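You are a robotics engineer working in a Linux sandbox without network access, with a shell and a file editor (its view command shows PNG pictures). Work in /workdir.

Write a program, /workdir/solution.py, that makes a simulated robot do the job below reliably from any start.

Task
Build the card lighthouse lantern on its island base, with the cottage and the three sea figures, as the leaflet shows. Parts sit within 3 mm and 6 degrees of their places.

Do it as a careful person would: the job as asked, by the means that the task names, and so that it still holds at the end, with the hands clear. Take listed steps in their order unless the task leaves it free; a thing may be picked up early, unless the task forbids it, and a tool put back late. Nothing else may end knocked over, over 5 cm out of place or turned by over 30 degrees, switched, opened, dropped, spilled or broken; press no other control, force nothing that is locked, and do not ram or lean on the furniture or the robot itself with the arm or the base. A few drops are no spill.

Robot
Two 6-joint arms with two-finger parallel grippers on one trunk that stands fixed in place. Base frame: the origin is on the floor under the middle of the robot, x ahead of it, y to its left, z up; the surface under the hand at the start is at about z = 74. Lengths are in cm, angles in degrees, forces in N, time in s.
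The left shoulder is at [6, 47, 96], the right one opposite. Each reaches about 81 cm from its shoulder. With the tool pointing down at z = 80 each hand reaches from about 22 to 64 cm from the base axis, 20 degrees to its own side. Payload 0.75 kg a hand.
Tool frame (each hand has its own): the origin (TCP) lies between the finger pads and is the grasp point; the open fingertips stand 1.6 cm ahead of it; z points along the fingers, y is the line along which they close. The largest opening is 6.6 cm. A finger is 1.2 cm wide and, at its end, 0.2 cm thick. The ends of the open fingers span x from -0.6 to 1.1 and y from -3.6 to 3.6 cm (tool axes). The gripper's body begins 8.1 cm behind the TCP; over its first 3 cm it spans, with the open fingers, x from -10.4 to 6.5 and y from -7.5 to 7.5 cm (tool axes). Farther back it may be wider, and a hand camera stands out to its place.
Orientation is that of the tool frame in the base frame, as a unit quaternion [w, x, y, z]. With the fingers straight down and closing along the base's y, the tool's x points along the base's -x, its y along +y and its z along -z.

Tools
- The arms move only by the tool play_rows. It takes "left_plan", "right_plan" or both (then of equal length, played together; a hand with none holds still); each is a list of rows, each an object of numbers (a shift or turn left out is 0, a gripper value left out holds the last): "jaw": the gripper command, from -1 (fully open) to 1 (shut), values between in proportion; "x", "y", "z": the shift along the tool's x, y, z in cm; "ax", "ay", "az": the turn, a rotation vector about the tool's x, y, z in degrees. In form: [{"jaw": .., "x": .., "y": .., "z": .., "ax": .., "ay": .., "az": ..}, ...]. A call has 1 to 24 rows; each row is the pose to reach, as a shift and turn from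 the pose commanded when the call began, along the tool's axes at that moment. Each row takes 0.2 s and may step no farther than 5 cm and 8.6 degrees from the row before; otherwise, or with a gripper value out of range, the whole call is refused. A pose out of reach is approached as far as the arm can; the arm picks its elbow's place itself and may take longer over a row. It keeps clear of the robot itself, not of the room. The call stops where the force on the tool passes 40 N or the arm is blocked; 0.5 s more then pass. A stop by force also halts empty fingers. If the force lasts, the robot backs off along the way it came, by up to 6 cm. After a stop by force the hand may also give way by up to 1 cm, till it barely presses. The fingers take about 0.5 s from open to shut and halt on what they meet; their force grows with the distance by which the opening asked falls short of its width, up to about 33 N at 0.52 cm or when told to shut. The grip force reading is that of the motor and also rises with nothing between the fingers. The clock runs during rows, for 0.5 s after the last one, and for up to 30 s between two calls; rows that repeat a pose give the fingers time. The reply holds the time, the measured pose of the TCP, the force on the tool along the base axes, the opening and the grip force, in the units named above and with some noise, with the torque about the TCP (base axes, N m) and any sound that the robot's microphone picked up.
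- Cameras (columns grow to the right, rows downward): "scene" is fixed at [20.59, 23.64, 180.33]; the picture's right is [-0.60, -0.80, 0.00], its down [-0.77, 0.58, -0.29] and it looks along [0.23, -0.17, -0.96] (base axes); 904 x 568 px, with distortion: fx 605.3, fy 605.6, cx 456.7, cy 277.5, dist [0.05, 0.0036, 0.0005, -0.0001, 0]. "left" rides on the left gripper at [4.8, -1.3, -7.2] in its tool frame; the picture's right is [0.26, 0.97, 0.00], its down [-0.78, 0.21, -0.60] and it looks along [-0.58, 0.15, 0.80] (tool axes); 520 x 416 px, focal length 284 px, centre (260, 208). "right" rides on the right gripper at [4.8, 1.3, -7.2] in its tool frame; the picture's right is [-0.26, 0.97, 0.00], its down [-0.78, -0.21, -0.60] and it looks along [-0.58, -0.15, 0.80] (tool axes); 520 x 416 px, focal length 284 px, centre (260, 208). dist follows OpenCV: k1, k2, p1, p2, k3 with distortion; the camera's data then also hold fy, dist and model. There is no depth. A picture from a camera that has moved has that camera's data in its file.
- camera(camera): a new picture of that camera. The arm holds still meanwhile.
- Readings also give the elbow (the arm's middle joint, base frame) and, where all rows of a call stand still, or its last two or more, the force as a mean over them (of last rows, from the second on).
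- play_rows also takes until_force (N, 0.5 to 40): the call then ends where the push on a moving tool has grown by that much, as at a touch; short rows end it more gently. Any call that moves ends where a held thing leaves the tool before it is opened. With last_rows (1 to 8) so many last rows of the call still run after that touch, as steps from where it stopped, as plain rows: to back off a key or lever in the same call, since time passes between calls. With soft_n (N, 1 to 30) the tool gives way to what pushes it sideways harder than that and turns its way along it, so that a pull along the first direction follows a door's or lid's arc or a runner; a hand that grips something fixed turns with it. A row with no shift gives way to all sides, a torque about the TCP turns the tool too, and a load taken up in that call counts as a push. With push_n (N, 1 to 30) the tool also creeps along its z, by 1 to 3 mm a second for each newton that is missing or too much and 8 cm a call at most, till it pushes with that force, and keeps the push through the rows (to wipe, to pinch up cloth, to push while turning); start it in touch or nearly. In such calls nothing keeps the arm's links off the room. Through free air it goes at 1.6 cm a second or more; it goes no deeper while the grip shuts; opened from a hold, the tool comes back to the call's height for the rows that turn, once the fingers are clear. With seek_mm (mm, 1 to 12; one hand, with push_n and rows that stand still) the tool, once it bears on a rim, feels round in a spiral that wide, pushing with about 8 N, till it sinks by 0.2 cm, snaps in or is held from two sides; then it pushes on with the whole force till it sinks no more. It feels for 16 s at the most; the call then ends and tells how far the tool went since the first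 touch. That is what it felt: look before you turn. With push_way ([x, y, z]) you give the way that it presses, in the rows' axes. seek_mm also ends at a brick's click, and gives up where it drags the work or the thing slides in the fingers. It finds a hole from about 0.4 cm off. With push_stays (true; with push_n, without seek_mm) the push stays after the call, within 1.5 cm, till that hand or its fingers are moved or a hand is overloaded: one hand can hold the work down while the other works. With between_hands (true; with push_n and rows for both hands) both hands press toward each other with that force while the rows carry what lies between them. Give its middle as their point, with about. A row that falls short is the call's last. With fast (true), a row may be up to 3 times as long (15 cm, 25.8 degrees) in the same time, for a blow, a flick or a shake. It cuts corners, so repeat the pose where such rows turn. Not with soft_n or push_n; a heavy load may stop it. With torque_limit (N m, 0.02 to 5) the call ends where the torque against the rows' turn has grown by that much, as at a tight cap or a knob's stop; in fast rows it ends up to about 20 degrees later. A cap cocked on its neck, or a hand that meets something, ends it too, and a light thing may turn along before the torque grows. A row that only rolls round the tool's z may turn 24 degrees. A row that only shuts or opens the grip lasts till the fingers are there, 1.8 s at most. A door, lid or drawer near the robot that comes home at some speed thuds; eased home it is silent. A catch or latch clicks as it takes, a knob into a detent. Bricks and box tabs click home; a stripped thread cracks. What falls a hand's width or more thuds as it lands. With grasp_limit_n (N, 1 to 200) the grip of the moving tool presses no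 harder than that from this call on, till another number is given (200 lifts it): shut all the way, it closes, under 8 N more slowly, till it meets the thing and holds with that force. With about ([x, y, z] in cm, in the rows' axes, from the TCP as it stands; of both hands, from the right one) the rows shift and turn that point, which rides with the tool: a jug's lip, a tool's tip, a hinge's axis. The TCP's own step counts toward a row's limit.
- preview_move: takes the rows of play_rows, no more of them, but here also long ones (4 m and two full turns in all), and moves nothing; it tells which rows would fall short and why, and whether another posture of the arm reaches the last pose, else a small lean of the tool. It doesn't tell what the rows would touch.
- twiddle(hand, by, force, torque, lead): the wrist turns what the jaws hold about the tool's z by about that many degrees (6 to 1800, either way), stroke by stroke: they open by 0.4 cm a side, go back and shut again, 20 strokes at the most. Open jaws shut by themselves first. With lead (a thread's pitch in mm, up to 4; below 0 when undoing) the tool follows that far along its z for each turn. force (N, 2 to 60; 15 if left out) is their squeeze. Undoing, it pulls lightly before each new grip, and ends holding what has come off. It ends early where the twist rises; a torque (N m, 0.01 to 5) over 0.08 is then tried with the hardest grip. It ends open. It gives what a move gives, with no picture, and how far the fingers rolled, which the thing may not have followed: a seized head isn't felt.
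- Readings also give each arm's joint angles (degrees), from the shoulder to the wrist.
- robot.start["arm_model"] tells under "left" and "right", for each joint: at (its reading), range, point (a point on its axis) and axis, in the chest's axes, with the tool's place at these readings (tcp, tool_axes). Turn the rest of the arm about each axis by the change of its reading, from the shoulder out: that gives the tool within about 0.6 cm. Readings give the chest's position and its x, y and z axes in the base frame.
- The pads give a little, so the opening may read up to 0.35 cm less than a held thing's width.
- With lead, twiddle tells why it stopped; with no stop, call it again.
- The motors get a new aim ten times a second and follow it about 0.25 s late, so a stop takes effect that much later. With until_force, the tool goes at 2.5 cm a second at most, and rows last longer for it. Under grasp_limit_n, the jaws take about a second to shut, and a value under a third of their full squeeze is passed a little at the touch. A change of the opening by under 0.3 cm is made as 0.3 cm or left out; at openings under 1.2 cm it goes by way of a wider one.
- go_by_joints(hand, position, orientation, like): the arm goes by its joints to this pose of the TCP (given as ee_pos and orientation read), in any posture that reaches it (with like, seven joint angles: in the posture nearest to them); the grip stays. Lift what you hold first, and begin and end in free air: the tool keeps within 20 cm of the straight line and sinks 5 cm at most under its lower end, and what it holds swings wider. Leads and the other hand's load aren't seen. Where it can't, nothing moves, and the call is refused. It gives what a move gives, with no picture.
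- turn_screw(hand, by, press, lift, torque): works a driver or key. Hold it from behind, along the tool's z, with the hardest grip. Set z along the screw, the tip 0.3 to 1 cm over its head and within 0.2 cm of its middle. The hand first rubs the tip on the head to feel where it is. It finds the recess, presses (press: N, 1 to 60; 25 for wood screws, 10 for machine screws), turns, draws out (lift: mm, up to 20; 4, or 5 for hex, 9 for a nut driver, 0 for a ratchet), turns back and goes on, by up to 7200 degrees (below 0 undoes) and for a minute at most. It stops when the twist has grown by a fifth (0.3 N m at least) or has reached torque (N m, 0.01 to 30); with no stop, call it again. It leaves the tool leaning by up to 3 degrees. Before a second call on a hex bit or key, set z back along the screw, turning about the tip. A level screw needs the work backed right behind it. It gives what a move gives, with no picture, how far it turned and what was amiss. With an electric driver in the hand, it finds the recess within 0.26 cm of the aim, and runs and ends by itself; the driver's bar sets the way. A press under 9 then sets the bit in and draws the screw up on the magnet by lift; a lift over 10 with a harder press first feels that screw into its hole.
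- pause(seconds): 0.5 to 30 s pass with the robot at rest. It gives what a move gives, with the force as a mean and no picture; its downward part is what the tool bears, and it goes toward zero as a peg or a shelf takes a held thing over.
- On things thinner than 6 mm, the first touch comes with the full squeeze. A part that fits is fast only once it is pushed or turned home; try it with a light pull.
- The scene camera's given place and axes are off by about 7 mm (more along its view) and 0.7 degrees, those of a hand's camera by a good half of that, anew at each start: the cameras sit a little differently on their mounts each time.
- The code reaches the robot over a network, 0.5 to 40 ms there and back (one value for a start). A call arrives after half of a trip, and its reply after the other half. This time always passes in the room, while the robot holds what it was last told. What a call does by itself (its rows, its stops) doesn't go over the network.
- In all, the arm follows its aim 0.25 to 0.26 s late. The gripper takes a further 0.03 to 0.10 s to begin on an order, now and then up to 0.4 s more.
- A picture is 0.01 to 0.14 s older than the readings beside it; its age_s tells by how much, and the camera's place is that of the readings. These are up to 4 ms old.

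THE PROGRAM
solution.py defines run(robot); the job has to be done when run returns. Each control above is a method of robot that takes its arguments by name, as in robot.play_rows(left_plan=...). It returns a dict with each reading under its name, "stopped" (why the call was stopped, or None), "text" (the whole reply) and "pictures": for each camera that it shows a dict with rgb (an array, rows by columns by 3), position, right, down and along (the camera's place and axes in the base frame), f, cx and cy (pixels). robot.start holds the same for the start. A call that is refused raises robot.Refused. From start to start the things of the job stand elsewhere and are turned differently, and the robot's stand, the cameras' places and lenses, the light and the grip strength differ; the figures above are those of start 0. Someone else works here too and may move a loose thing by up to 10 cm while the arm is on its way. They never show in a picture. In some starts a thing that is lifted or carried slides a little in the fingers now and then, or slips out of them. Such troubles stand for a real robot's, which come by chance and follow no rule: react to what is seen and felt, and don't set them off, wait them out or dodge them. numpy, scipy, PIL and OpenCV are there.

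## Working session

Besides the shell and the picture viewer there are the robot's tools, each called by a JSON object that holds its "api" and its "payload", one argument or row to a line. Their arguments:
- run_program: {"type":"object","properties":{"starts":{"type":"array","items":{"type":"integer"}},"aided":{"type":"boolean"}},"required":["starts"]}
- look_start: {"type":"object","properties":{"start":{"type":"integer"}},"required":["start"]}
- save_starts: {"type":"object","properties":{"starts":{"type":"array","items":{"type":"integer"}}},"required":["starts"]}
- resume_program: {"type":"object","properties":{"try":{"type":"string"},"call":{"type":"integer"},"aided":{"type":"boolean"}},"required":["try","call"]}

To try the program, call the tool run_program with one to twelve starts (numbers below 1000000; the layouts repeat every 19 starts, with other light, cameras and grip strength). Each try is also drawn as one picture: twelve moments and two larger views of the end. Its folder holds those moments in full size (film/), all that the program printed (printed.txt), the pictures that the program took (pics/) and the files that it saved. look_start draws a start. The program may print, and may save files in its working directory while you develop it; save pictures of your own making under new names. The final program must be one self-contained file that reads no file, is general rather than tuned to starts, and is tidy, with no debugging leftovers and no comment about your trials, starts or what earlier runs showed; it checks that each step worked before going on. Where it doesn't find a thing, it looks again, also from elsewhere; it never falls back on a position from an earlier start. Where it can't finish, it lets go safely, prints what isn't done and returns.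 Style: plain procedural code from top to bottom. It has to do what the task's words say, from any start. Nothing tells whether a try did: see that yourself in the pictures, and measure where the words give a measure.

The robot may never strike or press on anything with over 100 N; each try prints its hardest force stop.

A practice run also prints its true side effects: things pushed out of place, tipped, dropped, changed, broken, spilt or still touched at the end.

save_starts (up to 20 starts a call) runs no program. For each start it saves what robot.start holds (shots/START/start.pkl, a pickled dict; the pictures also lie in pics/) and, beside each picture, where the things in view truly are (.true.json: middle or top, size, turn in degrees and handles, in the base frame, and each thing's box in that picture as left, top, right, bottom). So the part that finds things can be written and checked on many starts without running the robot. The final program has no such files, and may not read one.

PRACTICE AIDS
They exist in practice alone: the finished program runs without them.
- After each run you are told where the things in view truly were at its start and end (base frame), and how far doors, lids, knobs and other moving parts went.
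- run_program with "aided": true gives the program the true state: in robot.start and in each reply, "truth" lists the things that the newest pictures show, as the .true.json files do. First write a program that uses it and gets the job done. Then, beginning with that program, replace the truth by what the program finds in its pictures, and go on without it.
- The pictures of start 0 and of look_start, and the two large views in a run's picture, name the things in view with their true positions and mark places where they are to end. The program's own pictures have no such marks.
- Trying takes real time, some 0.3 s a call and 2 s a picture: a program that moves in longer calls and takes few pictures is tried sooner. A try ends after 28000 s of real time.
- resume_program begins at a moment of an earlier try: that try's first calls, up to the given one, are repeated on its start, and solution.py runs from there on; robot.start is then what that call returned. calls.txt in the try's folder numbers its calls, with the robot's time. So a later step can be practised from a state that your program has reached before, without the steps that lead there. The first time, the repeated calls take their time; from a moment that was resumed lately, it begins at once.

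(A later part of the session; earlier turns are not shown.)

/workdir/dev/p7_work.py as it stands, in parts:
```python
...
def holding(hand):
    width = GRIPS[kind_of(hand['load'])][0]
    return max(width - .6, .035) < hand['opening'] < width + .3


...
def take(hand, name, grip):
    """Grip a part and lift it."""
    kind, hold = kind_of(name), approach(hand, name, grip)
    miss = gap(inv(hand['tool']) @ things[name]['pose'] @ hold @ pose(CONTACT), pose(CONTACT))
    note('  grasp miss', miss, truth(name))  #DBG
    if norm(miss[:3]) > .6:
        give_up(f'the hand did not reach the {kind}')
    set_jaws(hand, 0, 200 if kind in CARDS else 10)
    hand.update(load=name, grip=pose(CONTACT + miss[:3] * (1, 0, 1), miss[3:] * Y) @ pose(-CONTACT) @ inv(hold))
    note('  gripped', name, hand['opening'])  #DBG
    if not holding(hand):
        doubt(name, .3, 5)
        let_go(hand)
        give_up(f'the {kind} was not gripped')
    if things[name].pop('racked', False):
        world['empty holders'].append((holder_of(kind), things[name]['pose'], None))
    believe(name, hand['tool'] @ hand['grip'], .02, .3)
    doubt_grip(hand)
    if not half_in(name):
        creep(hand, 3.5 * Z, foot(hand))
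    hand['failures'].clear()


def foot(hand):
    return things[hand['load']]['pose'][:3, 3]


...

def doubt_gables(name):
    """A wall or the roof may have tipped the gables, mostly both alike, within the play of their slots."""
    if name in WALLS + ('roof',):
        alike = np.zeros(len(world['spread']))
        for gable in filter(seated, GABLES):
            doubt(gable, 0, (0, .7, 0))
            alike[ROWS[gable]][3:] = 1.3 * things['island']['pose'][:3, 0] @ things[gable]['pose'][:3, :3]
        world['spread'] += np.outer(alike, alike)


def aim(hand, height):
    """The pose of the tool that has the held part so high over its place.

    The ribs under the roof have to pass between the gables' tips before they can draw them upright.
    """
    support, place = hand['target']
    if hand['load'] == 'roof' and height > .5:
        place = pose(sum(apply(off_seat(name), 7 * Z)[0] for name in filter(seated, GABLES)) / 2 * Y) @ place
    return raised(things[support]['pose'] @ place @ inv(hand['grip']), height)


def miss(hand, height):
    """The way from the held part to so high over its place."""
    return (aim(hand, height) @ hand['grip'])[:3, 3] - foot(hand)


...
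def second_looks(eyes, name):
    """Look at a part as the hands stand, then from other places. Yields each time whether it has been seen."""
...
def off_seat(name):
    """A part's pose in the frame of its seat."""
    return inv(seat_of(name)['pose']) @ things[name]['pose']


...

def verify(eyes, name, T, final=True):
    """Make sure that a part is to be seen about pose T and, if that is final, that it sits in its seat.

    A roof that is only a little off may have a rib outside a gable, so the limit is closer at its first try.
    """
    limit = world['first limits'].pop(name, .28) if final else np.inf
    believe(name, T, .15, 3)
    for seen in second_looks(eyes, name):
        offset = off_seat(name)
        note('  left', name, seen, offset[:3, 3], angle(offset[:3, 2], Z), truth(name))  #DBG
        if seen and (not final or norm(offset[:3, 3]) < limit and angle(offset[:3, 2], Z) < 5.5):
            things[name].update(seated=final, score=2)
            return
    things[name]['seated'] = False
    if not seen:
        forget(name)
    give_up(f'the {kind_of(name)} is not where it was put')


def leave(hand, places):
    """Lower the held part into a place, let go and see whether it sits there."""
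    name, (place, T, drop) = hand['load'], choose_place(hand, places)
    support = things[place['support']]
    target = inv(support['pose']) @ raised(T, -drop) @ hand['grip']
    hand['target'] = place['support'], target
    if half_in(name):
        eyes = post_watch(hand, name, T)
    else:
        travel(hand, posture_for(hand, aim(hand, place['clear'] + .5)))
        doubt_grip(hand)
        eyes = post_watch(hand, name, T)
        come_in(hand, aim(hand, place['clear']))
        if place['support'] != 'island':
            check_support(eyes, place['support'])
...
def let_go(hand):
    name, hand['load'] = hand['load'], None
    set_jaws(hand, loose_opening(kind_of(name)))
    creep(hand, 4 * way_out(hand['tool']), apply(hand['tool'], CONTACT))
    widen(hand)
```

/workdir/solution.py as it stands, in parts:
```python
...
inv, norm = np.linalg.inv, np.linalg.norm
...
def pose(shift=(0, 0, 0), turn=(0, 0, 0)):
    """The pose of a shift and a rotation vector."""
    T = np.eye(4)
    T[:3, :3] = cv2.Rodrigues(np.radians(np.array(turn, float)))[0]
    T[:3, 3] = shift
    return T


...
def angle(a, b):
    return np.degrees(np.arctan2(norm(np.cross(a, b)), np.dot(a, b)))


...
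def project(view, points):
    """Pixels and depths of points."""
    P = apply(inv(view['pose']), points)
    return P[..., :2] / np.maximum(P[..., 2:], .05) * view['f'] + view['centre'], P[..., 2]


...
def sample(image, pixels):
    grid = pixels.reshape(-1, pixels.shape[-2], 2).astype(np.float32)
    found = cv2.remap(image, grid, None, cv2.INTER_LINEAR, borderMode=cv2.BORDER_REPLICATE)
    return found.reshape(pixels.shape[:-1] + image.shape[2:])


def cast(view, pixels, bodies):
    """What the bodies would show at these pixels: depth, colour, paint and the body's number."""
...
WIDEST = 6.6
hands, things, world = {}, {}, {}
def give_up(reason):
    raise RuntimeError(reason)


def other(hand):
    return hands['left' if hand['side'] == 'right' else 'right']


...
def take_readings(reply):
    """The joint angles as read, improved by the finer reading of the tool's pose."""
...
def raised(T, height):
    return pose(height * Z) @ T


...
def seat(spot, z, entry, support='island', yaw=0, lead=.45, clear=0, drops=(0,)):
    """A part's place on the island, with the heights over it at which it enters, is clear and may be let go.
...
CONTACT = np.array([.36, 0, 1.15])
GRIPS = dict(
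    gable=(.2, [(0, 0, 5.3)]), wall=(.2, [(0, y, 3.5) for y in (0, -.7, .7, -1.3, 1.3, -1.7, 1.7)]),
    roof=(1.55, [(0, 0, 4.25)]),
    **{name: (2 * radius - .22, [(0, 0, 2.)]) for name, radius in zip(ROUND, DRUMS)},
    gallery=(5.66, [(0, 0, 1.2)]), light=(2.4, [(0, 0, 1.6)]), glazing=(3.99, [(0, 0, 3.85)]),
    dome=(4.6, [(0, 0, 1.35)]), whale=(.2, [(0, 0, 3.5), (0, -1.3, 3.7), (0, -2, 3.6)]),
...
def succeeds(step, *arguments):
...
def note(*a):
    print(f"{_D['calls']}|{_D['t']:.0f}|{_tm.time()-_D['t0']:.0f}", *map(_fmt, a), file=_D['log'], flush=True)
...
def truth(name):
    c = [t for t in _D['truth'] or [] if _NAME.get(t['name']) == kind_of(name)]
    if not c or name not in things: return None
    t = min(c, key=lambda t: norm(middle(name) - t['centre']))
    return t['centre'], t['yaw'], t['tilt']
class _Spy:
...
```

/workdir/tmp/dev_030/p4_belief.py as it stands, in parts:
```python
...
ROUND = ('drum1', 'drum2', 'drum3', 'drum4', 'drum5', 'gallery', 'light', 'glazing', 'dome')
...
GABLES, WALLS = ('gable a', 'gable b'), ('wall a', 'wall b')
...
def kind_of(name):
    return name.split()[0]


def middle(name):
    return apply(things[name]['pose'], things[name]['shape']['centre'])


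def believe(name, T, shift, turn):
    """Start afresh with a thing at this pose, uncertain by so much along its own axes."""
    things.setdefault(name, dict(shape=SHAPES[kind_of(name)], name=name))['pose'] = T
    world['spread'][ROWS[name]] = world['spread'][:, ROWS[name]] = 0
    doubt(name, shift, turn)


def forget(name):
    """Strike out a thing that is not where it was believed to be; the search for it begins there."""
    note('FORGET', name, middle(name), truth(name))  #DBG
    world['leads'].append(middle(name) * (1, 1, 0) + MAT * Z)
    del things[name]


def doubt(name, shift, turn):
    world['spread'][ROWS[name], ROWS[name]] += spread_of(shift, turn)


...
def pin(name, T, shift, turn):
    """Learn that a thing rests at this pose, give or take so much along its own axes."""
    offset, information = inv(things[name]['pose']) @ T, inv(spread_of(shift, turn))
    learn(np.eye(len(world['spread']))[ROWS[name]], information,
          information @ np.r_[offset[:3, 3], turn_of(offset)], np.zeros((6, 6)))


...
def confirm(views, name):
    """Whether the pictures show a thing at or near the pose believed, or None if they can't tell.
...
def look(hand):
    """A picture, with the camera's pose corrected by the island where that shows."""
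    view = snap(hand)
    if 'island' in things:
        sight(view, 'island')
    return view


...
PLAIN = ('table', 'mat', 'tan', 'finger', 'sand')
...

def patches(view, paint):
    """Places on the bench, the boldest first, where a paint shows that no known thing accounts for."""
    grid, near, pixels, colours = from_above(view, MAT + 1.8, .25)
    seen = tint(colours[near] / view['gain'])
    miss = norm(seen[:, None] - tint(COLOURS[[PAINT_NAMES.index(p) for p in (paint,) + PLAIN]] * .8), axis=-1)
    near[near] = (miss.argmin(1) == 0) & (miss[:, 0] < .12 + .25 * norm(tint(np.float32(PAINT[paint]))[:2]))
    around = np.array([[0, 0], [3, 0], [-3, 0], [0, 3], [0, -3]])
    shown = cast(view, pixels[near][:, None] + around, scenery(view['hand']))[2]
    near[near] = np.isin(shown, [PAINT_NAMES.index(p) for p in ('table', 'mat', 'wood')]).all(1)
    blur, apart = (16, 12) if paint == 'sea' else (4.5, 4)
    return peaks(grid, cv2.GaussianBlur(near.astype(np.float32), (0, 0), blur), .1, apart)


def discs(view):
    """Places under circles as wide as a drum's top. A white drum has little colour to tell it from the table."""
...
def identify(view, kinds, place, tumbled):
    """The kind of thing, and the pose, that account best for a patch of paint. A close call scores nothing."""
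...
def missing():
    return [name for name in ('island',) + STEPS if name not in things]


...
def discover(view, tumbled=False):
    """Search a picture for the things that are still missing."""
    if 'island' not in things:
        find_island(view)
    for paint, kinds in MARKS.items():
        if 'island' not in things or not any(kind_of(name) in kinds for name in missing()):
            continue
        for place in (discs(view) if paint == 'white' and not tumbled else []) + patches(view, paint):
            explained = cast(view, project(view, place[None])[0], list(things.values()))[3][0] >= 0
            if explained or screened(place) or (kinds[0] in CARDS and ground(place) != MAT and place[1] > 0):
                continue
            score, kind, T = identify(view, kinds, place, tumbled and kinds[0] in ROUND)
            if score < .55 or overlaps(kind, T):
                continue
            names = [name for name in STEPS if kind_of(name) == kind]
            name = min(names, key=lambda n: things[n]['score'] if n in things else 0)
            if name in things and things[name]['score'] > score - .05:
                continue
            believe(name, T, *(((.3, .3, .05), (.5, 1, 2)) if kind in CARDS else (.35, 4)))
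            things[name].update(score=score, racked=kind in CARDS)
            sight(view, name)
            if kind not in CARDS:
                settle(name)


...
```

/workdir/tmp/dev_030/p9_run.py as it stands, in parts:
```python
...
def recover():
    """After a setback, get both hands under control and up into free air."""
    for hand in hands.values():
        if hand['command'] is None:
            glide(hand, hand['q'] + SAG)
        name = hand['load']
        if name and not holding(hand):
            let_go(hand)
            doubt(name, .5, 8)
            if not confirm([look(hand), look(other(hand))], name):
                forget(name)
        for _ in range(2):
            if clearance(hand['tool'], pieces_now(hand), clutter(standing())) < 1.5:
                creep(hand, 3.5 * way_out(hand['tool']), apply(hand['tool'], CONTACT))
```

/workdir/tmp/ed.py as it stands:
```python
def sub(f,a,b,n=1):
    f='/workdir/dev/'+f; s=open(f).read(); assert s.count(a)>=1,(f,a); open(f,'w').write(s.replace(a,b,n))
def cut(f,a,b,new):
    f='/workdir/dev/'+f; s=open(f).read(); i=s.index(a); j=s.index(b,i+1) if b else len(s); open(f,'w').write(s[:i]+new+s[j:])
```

```bash
cd /workdir; cp -r dev tmp/dev_032; cat tmp/ed.py; cat dev/build.py; cat tmp/extra_cottage.py; cat dev/p2_vision.py
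```

```text
def sub(f,a,b,n=1):
    f='/workdir/dev/'+f; s=open(f).read(); assert s.count(a)>=1,(f,a); open(f,'w').write(s.replace(a,b,n))
def cut(f,a,b,new):
    f='/workdir/dev/'+f; s=open(f).read(); i=s.index(a); j=s.index(b,i+1) if b else len(s); open(f,'w').write(s[:i]+new+s[j:])
import sys,re,os
D=os.path.dirname(os.path.abspath(__file__))+'/'
def rd(n): return open(D+n).read()
def source(main='p9_main.py',final=False,hooks=True):
    s=rd('p0_head.py')+rd('p1_shapes.py').replace('@@SHAPES@@',rd('p1b_dims.py').replace('@@SPLIT@@','').lstrip('\n'))+'\n\n'
    for p in ('p2_vision.py','p3_arm.py','p4_belief.py','p5_plan.py','p6_grasp.py','p7_work.py','p9_run.py',main):
        if p and os.path.exists(D+p): s+=rd(p)
    if final: return re.sub(r'(?m)^.*#DBG\n','',s).rstrip('\n')+'\n'
    return s+(rd('hooks.py')+(rd('extra.py') if os.path.exists(D+'extra.py') else '') if hooks else '')
if __name__=='__main__':
    a=sys.argv[1:]; open('/workdir/solution.py','w').write(source(*( [a[0]] if a and a[0]!='final' else []),final='final' in a))

def undone():
    return [name for name in STEPS[:5] if not seated(name)]
def look_over(): pass
def make_room(turn): pass
_leave=leave; _once=set()
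def leave(hand, places):
    name=hand['load']
    if name in ('gable b','wall b') and name not in _once:
        _once.add(name); places=resting_places(name, standing())[::-1]; note('FORCED',len(places))
    _leave(hand, places)
# ---------------------------------------------------------------- fitting shapes to pictures

OPPONENT = np.array([[1, -1, 0], [.5, .5, -1], [.2, .2, .2]], np.float32).T
PROFILE = np.arange(-3.75, 4, .5)
WINDOW = np.exp(-.5 * (PROFILE / 2.4) ** 2) / np.exp(-.5 * (PROFILE / 2.4) ** 2).sum()
SHADOWS = inv(.35 ** 2 + .25 ** 2 * np.eye(4))
SCATTER = np.random.default_rng(0).standard_normal((1200, 6))


def body(shape, T, name=None):
    return dict(shape=shape, pose=T, name=name)


def view_of(picture):
    """A picture as an ideal pinhole view, with the camera's pose as it is read."""
    image = picture['rgb']
    centre = np.array([picture['cx'], picture['cy']]) - .5
    f = picture['f']
    if 'dist' in picture:
        given = np.array([[f, 0, centre[0]], [0, picture['fy'], centre[1]], [0, 0, 1]])
        ideal = np.array([[f, 0, centre[0]], [0, f, centre[1]], [0, 0, 1]])
        image = cv2.undistort(image, given, np.array(picture['dist'], float), None, ideal)
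    T = pose(picture['position'])
    T[:3, :3] = Rotation.from_matrix(np.array([picture[k] for k in ('right', 'down', 'along')]).T).as_matrix()
    return dict(image=image.astype(np.float32), f=f, centre=centre, pose=T, gain=np.ones(3, np.float32))


def project(view, points):
    """Pixels and depths of points."""
    P = apply(inv(view['pose']), points)
    return P[..., :2] / np.maximum(P[..., 2:], .05) * view['f'] + view['centre'], P[..., 2]


def rays_at(view, pixels):
    slopes = (pixels - view['centre']) / view['f']
    return np.concatenate([slopes, np.ones_like(slopes[..., :1])], -1) @ view['pose'][:3, :3].T


def in_frame(view, pixels, margin):
    return ((pixels > margin) & (pixels < np.array(view['image'].shape[1::-1]) - 1 - margin)).all(-1)


def sample(image, pixels):
    grid = pixels.reshape(-1, pixels.shape[-2], 2).astype(np.float32)
    found = cv2.remap(image, grid, None, cv2.INTER_LINEAR, borderMode=cv2.BORDER_REPLICATE)
    return found.reshape(pixels.shape[:-1] + image.shape[2:])


def cast(view, pixels, bodies):
    """What the bodies would show at these pixels: depth, colour, paint and the body's number."""
    rays = rays_at(view, pixels).reshape(-1, 3)
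    near, shade = np.full(len(rays), 1e-3), np.ones(len(rays), np.float32)
    paint, owner = np.zeros(len(rays), int), np.full(len(rays), -1)
    for k, b in enumerate(bodies):
        shape, R = b['shape'], b['pose'][:3, :3]
        eye, local = (view['pose'][:3, 3] - b['pose'][:3, 3]) @ R, rays @ R
        to = shape['centre'] - eye
        close = np.flatnonzero(unit(local) @ to >= np.sqrt(to @ to - shape['radius'] ** 2)
                               if norm(to) > shape['radius'] else near)
        if not len(close):
            continue
        V = shape['tris'] - eye
        dual = np.cross(V[:, [1, 2, 0]], V[:, [2, 0, 1]])
        dual = (dual / ((dual[:, 0] * V[:, 0]).sum(1) + 1e-12)[:, None, None]).astype(np.float32)
        u, v, w = (local[close].astype(np.float32) @ dual[:, i].T for i in range(3))
        hits = (u + v + w) * (np.minimum(np.minimum(u, v), w) >= 0)
        holes = shape['paint'] == PAINT_NAMES.index('hole')
        if holes.any():
            skin = np.ptp(shape['tris'][:, :, 2], axis=1) + abs(shape['tris'][:, 0, 2] - DECK) < .02
            hits[np.ix_(hits[:, holes].any(1), skin)] = 0
        face = hits.argmax(1)
        hit = hits[np.arange(len(face)), face]
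        nearer = hit > near[close]
        close, face = close[nearer], face[nearer]
        upward = shape['normals'] @ R[2] * -np.sign((shape['normals'] * V[:, 0]).sum(1))
        near[close], paint[close], owner[close] = hit[nearer], shape['paint'][face], k
        shade[close] = np.maximum(.64 + .36 * upward[face], .45)
    colour = np.minimum(COLOURS[paint] * shade[:, None] * view['gain'], 250)
    size = pixels.shape[:-1]
    return (1 / near).reshape(size), colour.reshape(size + (3,)), paint.reshape(size), owner.reshape(size)


def expose(view, bodies):
    """Take the picture's brightness and colour cast from the large known surfaces in it."""
    height, width = view['image'].shape[:2]
    pixels = np.stack(np.meshgrid(np.arange(6, width, 12.), np.arange(6, height, 12.)), -1)
    view['gain'] = np.ones(3, np.float32)
    _, colour, paint, _ = cast(view, pixels, bodies)
    seen = sample(cv2.blur(view['image'], (5, 5)), pixels)
    ratio = np.log((seen + 4) / (colour + 4))
    known = np.isin(paint, [PAINT_NAMES.index(p) for p in ('table', 'mat', 'sea', 'sand', 'tan', 'red', 'white')])
    known &= (np.ptp(ratio, axis=-1) < .35) & (ratio.mean(-1) > -.8) & (seen.max(-1) < 252)
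    if known.sum() > 12:
        view['gain'] = np.exp(np.median(ratio[known], axis=0)).astype(np.float32)


def outline(view, movers, others, cell, span):
    """Points on the movers' visible edges, with the colours expected across each of them."""
    eye, points, tangents = view['pose'][:3, 3], [], []
    for b in movers:
        shape = b['shape']
        E = shape['edges'] - apply(inv(b['pose']), eye)
        plane = np.cross(E[:, 0], E[:, 1])
        shown = (shape['sharp'] | ((plane * E[:, 2]).sum(1) * (plane * E[:, 3]).sum(1) > 0))[shape['edge_of']]
        points.append(apply(b['pose'], shape['points'][shown]))
        tangents.append(unit(E[:, 1] - E[:, 0])[shape['edge_of'][shown]] @ b['pose'][:3, :3].T)
    points, tangents = np.vstack(points), np.vstack(tangents)
    pixels, depth = project(view, points)
    along = project(view, points + .01 * tangents)[0] - pixels
    normals = unit(along)[:, ::-1] * [1, -1]
    keep = np.flatnonzero(in_frame(view, pixels, 4) & (depth > 1.5) & (norm(along, axis=1) * depth > .002 * view['f']))
    keep = keep[np.argsort(depth[keep])]
    slant = np.round(np.arctan2(normals[keep, 1], normals[keep, 0]) * 4 / np.pi) % 4
    lane = np.round((pixels[keep] * normals[keep] * np.sign(normals[keep] @ [1, .41])[:, None]).sum(1) / 1.5) % 3
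    cells = np.c_[pixels[keep] // cell, slant, lane] @ [1, 1e3, 1e6, 1e7]
    keep = keep[np.unique(cells, return_index=True)[1]]
    bodies = movers + others
    reach, colour, _, _ = cast(view, pixels[keep, None] + normals[keep, None] * [[-.25], [.25]], bodies)
    keep = keep[(reach.max(1) > depth[keep] - .06) & (norm(colour[:, 0] - colour[:, 1], axis=1) > 12)]
    keep = keep[np.linspace(0, len(keep) - 1, min(len(keep), 450)).astype(int)]
    reach, colour, _, owner = cast(view, pixels[keep, None] + normals[keep, None] * span[:, None], bodies)
    free = ~((owner >= len(movers)) & (reach < depth[keep, None] - .5)).any(1)
    keep = keep[free]
    return points[keep], pixels[keep], normals[keep], colour[free]


def flow(view, points, pivot):
    """How the points' pixels move with a small shift and turn about the pivot (points x 2 x 6)."""
    P = apply(inv(view['pose']), points)
    D = view['pose'][:3, :3].T
    lens = (D[None, :2] - P[:, :2, None] / P[:, 2:, None] * D[None, 2:]) * view['f'] / P[:, 2:, None]
    return np.concatenate([lens, np.radians(np.cross((points - pivot)[:, None], lens))], 2)


def tint(colours):
    """Colour coordinates that shading changes little."""
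    return np.log(colours + 12) @ (OPPONENT * np.float32([1, 1, .5]))


def search(view, movers, others, pivot, mean, spread):
    """Try many motions of the movers, drawn from a Gaussian, for the colours on both sides of their edges."""
    points, pixels, normals, colour = outline(view, movers, others, 6, np.array([-2., 2.]))
    wanted = tint(colour)
    useful = np.flatnonzero(norm(wanted[:, 0] - wanted[:, 1], axis=1) > .1)
    if len(useful) < 8:
        return mean
    useful = useful[np.linspace(0, len(useful) - 1, min(len(useful), 160)).astype(int)]
    points, normals, wanted = points[useful], normals[useful], wanted[useful]
    J = np.einsum('ni,nij->nj', normals, flow(view, points, pivot))
    seen = tint(cv2.GaussianBlur(view['image'], (0, 0), 1))
    start, prior, best = mean, inv(spread), mean
    for _ in range(5):
        width = np.clip(.5 * np.sqrt(np.median(((J @ spread) * J).sum(1))), 2, 6)
        tries = np.vstack([best, mean + SCATTER @ np.linalg.cholesky(spread).T])
        turns = Rotation.from_rotvec(np.radians(tries[:, 3:])).as_matrix()
        at = project(view, (points - pivot) @ turns.transpose(0, 2, 1) + pivot + tries[:, None, :3])[0]
        left, right = sample(seen, at - width * normals), sample(seen, at + width * normals)
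        miss = [((side - wanted[:, i]) ** 2).sum(-1) for i, side in enumerate((left, right))]
        jump = wanted[:, 1] - wanted[:, 0]
        contrast = np.clip(((right - left) * jump).sum(-1) / (jump ** 2).sum(-1), 0, 1)
        score = (contrast * (np.exp(-miss[0] / .05) + np.exp(-miss[1] / .05))).mean(1) / 2
        score -= .002 * (((tries - start) @ prior) * (tries - start)).sum(1)
        elite = tries[np.argsort(-score)[:25]]
        best, mean, spread = elite[0], elite[:12].mean(0), .8 * np.cov(elite.T) + .08 * spread
    return best


def match(view, pixels, normals, colour, reach):
    """How well the picture agrees with the expected colours, for shifts across each edge.

    Light and shadow are unknown, so each stretch of one colour may be brighter or darker than expected.
    """
    shifts = np.arange(-reach, reach + .1, .5)
    across = np.arange(PROFILE[0] - reach, PROFILE[-1] + reach + .1, .5)
    line = pixels[:, None] + normals[:, None] * across[:, None]
    sideways = normals[:, None, ::-1] * [1, -1]
    seen = sum(sample(view['image'], line + k * sideways) for k in (-1.2, 0, 1.2)) / 3
    seen = sliding_window_view(seen, len(PROFILE), axis=1).swapaxes(2, 3)
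    stretch = np.cumsum(norm(np.diff(colour, axis=1, prepend=colour[:, :1]), axis=2) > 10, 1)
    stretch = np.clip(stretch - stretch[:, 7:8] + 1, 0, 3)[:, None] == np.arange(4)[:, None]
    parts = gaussian_filter1d(colour[:, None] * stretch[..., None], 1.7, axis=2, mode='nearest')
    plain = parts.sum(1, keepdims=True)
    A, miss = [(c @ OPPONENT * np.sqrt(WINDOW)[:, None]).reshape(*c.shape[:2], -1)
               / (.05 * (WINDOW @ plain).mean(-1, keepdims=True) + 1) for c in (parts, seen - plain)]
    light = np.linalg.solve(A @ A.swapaxes(1, 2) + SHADOWS, A @ miss.swapaxes(1, 2)).swapaxes(1, 2)
    wanted = np.einsum('nsk,nkpc->nspc', np.maximum(1 + light, .1), parts)
    (seen_mean, seen), (wanted_mean, wanted), (_, plain) = [
        (WINDOW @ c, (c - (WINDOW @ c)[:, :, None]) @ OPPONENT / ((WINDOW @ c).mean(-1) + 15)[..., None, None])
        for c in (seen, wanted, plain)]
    seen_size, wanted_size, plain_size = (np.sqrt((c ** 2).sum(-1) @ WINDOW) for c in (seen, wanted, plain))
    likeness = np.maximum((seen * wanted).sum(-1) @ WINDOW / (seen_size * wanted_size + 1e-6), 0)
    strength = np.minimum(np.minimum(seen_size / (.45 * plain_size + .015), 2.4 * wanted_size / (seen_size + 1e-6)), 1)
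    off_colour = ((tint(seen_mean) - tint(wanted_mean)) ** 2).sum(-1)
    same = np.exp(-off_colour / .06 - ((light @ SHADOWS) * light).sum(-1) / 10)
    return shifts, likeness ** 3 * seen_size, likeness ** 4 * strength * same, np.minimum(plain_size[:, 0] / .12, 1)


def edge_offsets(view, movers, others, reach, cell):
    """For points on the movers' edges: how far off the edge lies in the picture, and how sure that is."""
    points, pixels, normals, colour = outline(view, movers, others, cell, PROFILE)
    if len(points) < 4:
        return points[:0], normals[:0], np.zeros(0), np.zeros(0), np.zeros(0)
    shifts, height, grade, worth = match(view, pixels, normals, colour, reach)
    peak = (height[:, 1:-1] >= height[:, :-2]) & (height[:, 1:-1] > height[:, 2:])
    rated = peak * grade[:, 1:-1]
    k, rows = (rated * np.exp(-.5 * (shifts[1:-1] / reach) ** 2)).argmax(1), np.arange(len(points))
    a, b, c = height[rows, k], height[rows, k + 1], height[rows, k + 2]
    offsets = shifts[k + 1] + .25 * np.clip((c - a) / (2 * b - a - c + 1e-9), -1, 1)
    return points, normals, offsets, rated[rows, k], worth


def fit(view, movers, others, pivot, spread, coarse=True):
    """The rigid motion of the movers that fits them to the picture, given its expected covariance.

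    Returns the motion as a pose and as shift and turn about the pivot, its covariance, the share of
    the expected edges that was found, and their number.
    """
    def shifted(step):
        M = pose(pivot + step[:3], step[3:]) @ pose(-pivot)
        return M, [dict(b, pose=M @ b['pose']) for b in movers]

    step, prior = np.zeros(6), inv(spread)
    if coarse:
        step = search(view, movers, others, pivot, step, spread)
    information, share, count = prior, 0., 0
    cell = np.clip(movers[0]['shape']['radius'] * view['f'] / max(norm(pivot - view['pose'][:3, 3]), 1) / 12, 2.5, 6)
    for reach, slack in ((7, 3), (4, 1.5), (2.5, .8), (2, .7))[0 if coarse else 1:]:
        points, normals, offsets, grade, worth = edge_offsets(view, shifted(step)[1], others, reach, cell)
        if len(points) < 4:
            break
        J = np.einsum('ni,nij->nj', normals, flow(view, points, pivot + step[:3]))
        change = np.zeros(6)
        for scale in np.geomspace(reach, slack, 6):
            weight = grade * worth / (1 + ((offsets - J @ change) / scale) ** 2) ** 2
            information = J.T @ (J * weight[:, None]) + prior
            change = np.linalg.solve(information, J.T @ (weight * offsets) - prior @ step)
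        step = np.r_[step[:3] + change[:3], turn_of(pose(turn=change[3:]) @ pose(turn=step[3:]))]
        found = (grade > .3) & (abs(offsets - J @ change) < 1.2)
        share, count = worth @ found / (worth.sum() + 1e-9), int(found.sum())
    return dict(motion=shifted(step)[0], step=step, spread=inv(information), share=share, count=count)


def spread_of(shift, turn):
    return np.diag(np.r_[np.broadcast_to(shift, 3), np.broadcast_to(turn, 3)] ** 2.)
```

```bash
cd /workdir/dev; export OMP_NUM_THREADS=1; cat > ../tmp/e40.py <<'E'
from ed import *
cut('p7_work.py','def verify(eyes','def leave(hand','''def sits(name, limit):
    """Whether a part is within a limit of its seat, upright and, unless it is round, square to it."""
    offset = off_seat(name)
    square = name in ROUND or abs(offset[1, 0]) < .095
    return square and norm(offset[:3, 3]) < limit and angle(offset[:3, 2], Z) < 5.5


def verify(eyes, name, T, final=True):
    """Make sure that a part is to be seen about pose T and, if that is final, that it sits in its seat.

    A roof that is only a little off may have a rib outside a gable, so the limit is closer at its first try.
    A wall is half hidden and easily misjudged, so it gets a second round of looks.
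    """
    limit = world['first limits'].pop(name, .28) if final else np.inf
    for first_eyes in (eyes, []) if name in WALLS else (eyes,):
        believe(name, T, .15, 3)
        for seen in second_looks(first_eyes, name):
            note('  left', name, seen, off_seat(name)[:3, 3], angle(off_seat(name)[:3, 2], Z), off_seat(name)[1, 0], truth(name))  #DBG
            if seen and (not final or sits(name, limit)):
                things[name].update(seated=final, score=2)
                return
    things[name]['seated'] = False
    if not seen:
        forget(name)
    give_up(f'the {kind_of(name)} is not where it was put')


def check_place(hand, eyes, name):
    """Make sure that a part which has left a hand is in the place that it was meant for."""
    support, target, final = hand['target']
    doubt_gables(name)
    verify(eyes, name, things[support]['pose'] @ target, final)
    if final and name in ROUND:
        pin(name, things[support]['pose'] @ target, (.05, .05, .015), (.2, .2, 90))


def trace(hand):
    """Look for a part that has slipped from a hand: in its place if it was over that, or else where it was held."""
    name, (support, target, _) = hand['load'], hand['target']
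    over = support in things and norm((things[support]['pose'] @ target)[:2, 3] - foot(hand)[:2]) < 2
    let_go(hand)
    if over:
        return check_place(hand, [hand, other(hand)], name)
    doubt(name, .5, 8)
    if not confirm([look(hand), look(other(hand))], name):
        forget(name)


''')
sub('p7_work.py','''    support = things[place['support']]
    target = inv(support['pose']) @ raised(T, -drop) @ hand['grip']
    hand['target'] = place['support'], target
''','''    target = inv(things[place['support']]['pose']) @ raised(T, -drop) @ hand['grip']
    hand['target'] = place['support'], target, place['final']
''')
sub('p7_work.py','''    doubt_gables(name)
    verify(eyes, name, support['pose'] @ target, place['final'])
    if place['final'] and name in ROUND:
        pin(name, support['pose'] @ target, (.05, .05, .015), (.2, .2, 90))
''','''    check_place(hand, eyes, name)
''')
sub('p7_work.py',"    support, place = hand['target']\n","    support, place, _ = hand['target']\n")
sub('p7_work.py',"    hand.update(load=name, grip=pose(CONTACT + miss[:3] * (1, 0, 1), miss[3:] * Y) @ pose(-CONTACT) @ inv(hold))\n",
"    hand.update(load=name, target=(None, None, False),\n                grip=pose(CONTACT + miss[:3] * (1, 0, 1), miss[3:] * Y) @ pose(-CONTACT) @ inv(hold))\n")
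sub('p9_run.py','''        name = hand['load']
        if name and not holding(hand):
            let_go(hand)
            doubt(name, .5, 8)
            if not confirm([look(hand), look(other(hand))], name):
                forget(name)
''','''        if hand['load'] and not holding(hand):
            succeeds(trace, hand)
''')
sub('p4_belief.py','''def patches(view, paint):
    """Places on the bench, the boldest first, where a paint shows that no known thing accounts for."""
''','''def patches(view, paint, on_island=False):
    """Places on the bench, the boldest first, where a paint shows that no known thing accounts for."""
    deck = ('sea', 'sand', 'foam') * on_island
''')
sub('p4_belief.py',"for p in (paint,) + PLAIN]] * .8)","for p in (paint,) + PLAIN + deck]] * .8)")
sub('p4_belief.py',"for p in ('table', 'mat', 'wood')]).all(1)","for p in ('table', 'mat', 'wood') + deck]).all(1)")
sub('p4_belief.py','''    """Search a picture for the things that are still missing."""''','''    """Search a picture for the things that are still missing. Round ones may have tumbled, even on to the island."""''')
sub('p4_belief.py','''        for place in (discs(view) if paint == 'white' and not tumbled else []) + patches(view, paint):
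            explained = cast(view, project(view, place[None])[0], list(things.values()))[3][0] >= 0
''','''        rolls = tumbled and kinds[0] in ROUND
        for place in (discs(view) if paint == 'white' and not tumbled else []) + patches(view, paint, rolls):
            known = [thing for name, thing in things.items() if name != 'island' or not rolls]
            explained = cast(view, project(view, place[None])[0], known)[3][0] >= 0
''')
sub('p4_belief.py',"identify(view, kinds, place, tumbled and kinds[0] in ROUND)","identify(view, kinds, place, rolls)")
E
PYTHONPATH=../tmp python ../tmp/e40.py
cat > extra.py <<'E'

import random as _rd
_S=dict(plan=None,count=0,load=None)
_plain=_Spy.__getattr__
def _slipping(self,k):
    call=_plain(self,k)
    if _S['plan'] is None:
        rnd=_rd.Random(int(self.start['pictures']['left']['rgb'].sum()))
        names=rnd.sample(ROUND+('roof',),4)
        _S['plan']={n:rnd.choice((1,2,2,4,6,8)) for n in names}; _S['rnd']=rnd
        note('SLIPS',_S['plan'])
    def wrapped(**kw):
        hand=next((h for h in hands.values() if h['load'] and (kw.get('hand')==h['side'] or h['side']+'_plan' in kw)),None)
        if k not in('play_rows','go_by_joints') or not hand or hand['jaw']<1: return call(**kw)
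        name=hand['load']
        if name!=_S['load']: _S.update(load=name,count=0)
        _S['count']+=1
        if _S['plan'].get(name)!=_S['count']: return call(**kw)
        del _S['plan'][name]
        key=hand['side']+'_plan'; jaw=max(-1,1-2*(GRIPS[kind_of(name)][0]+.9)/WIDEST)
        if k=='play_rows':
            rows=kw[key][:_S['rnd'].randint(1,min(20,len(kw[key])))]
            r=call(**{key:rows+[dict(rows[-1],jaw=jaw)]*3})
        else:
            call(**kw); r=_plain(self,'play_rows')(**{key:[dict(jaw=jaw)]*3})
        take_readings(r); note('SLIP',name,_S['count'],k,middle(name))
        return dict(r,stopped='the held thing left the tool')
    return wrapped
_Spy.__getattr__=_slipping
E
cd ..; python dev/build.py; python tmp/undef.py; grep -n "hand\['target'\]" solution.py
```

```text
unused _os
1757:    support, place, _ = hand['target']
1942:    support, target, final = hand['target']
1951:    name, (support, target, _) = hand['load'], hand['target']
1965:    hand['target'] = place['support'], target, place['final']
```

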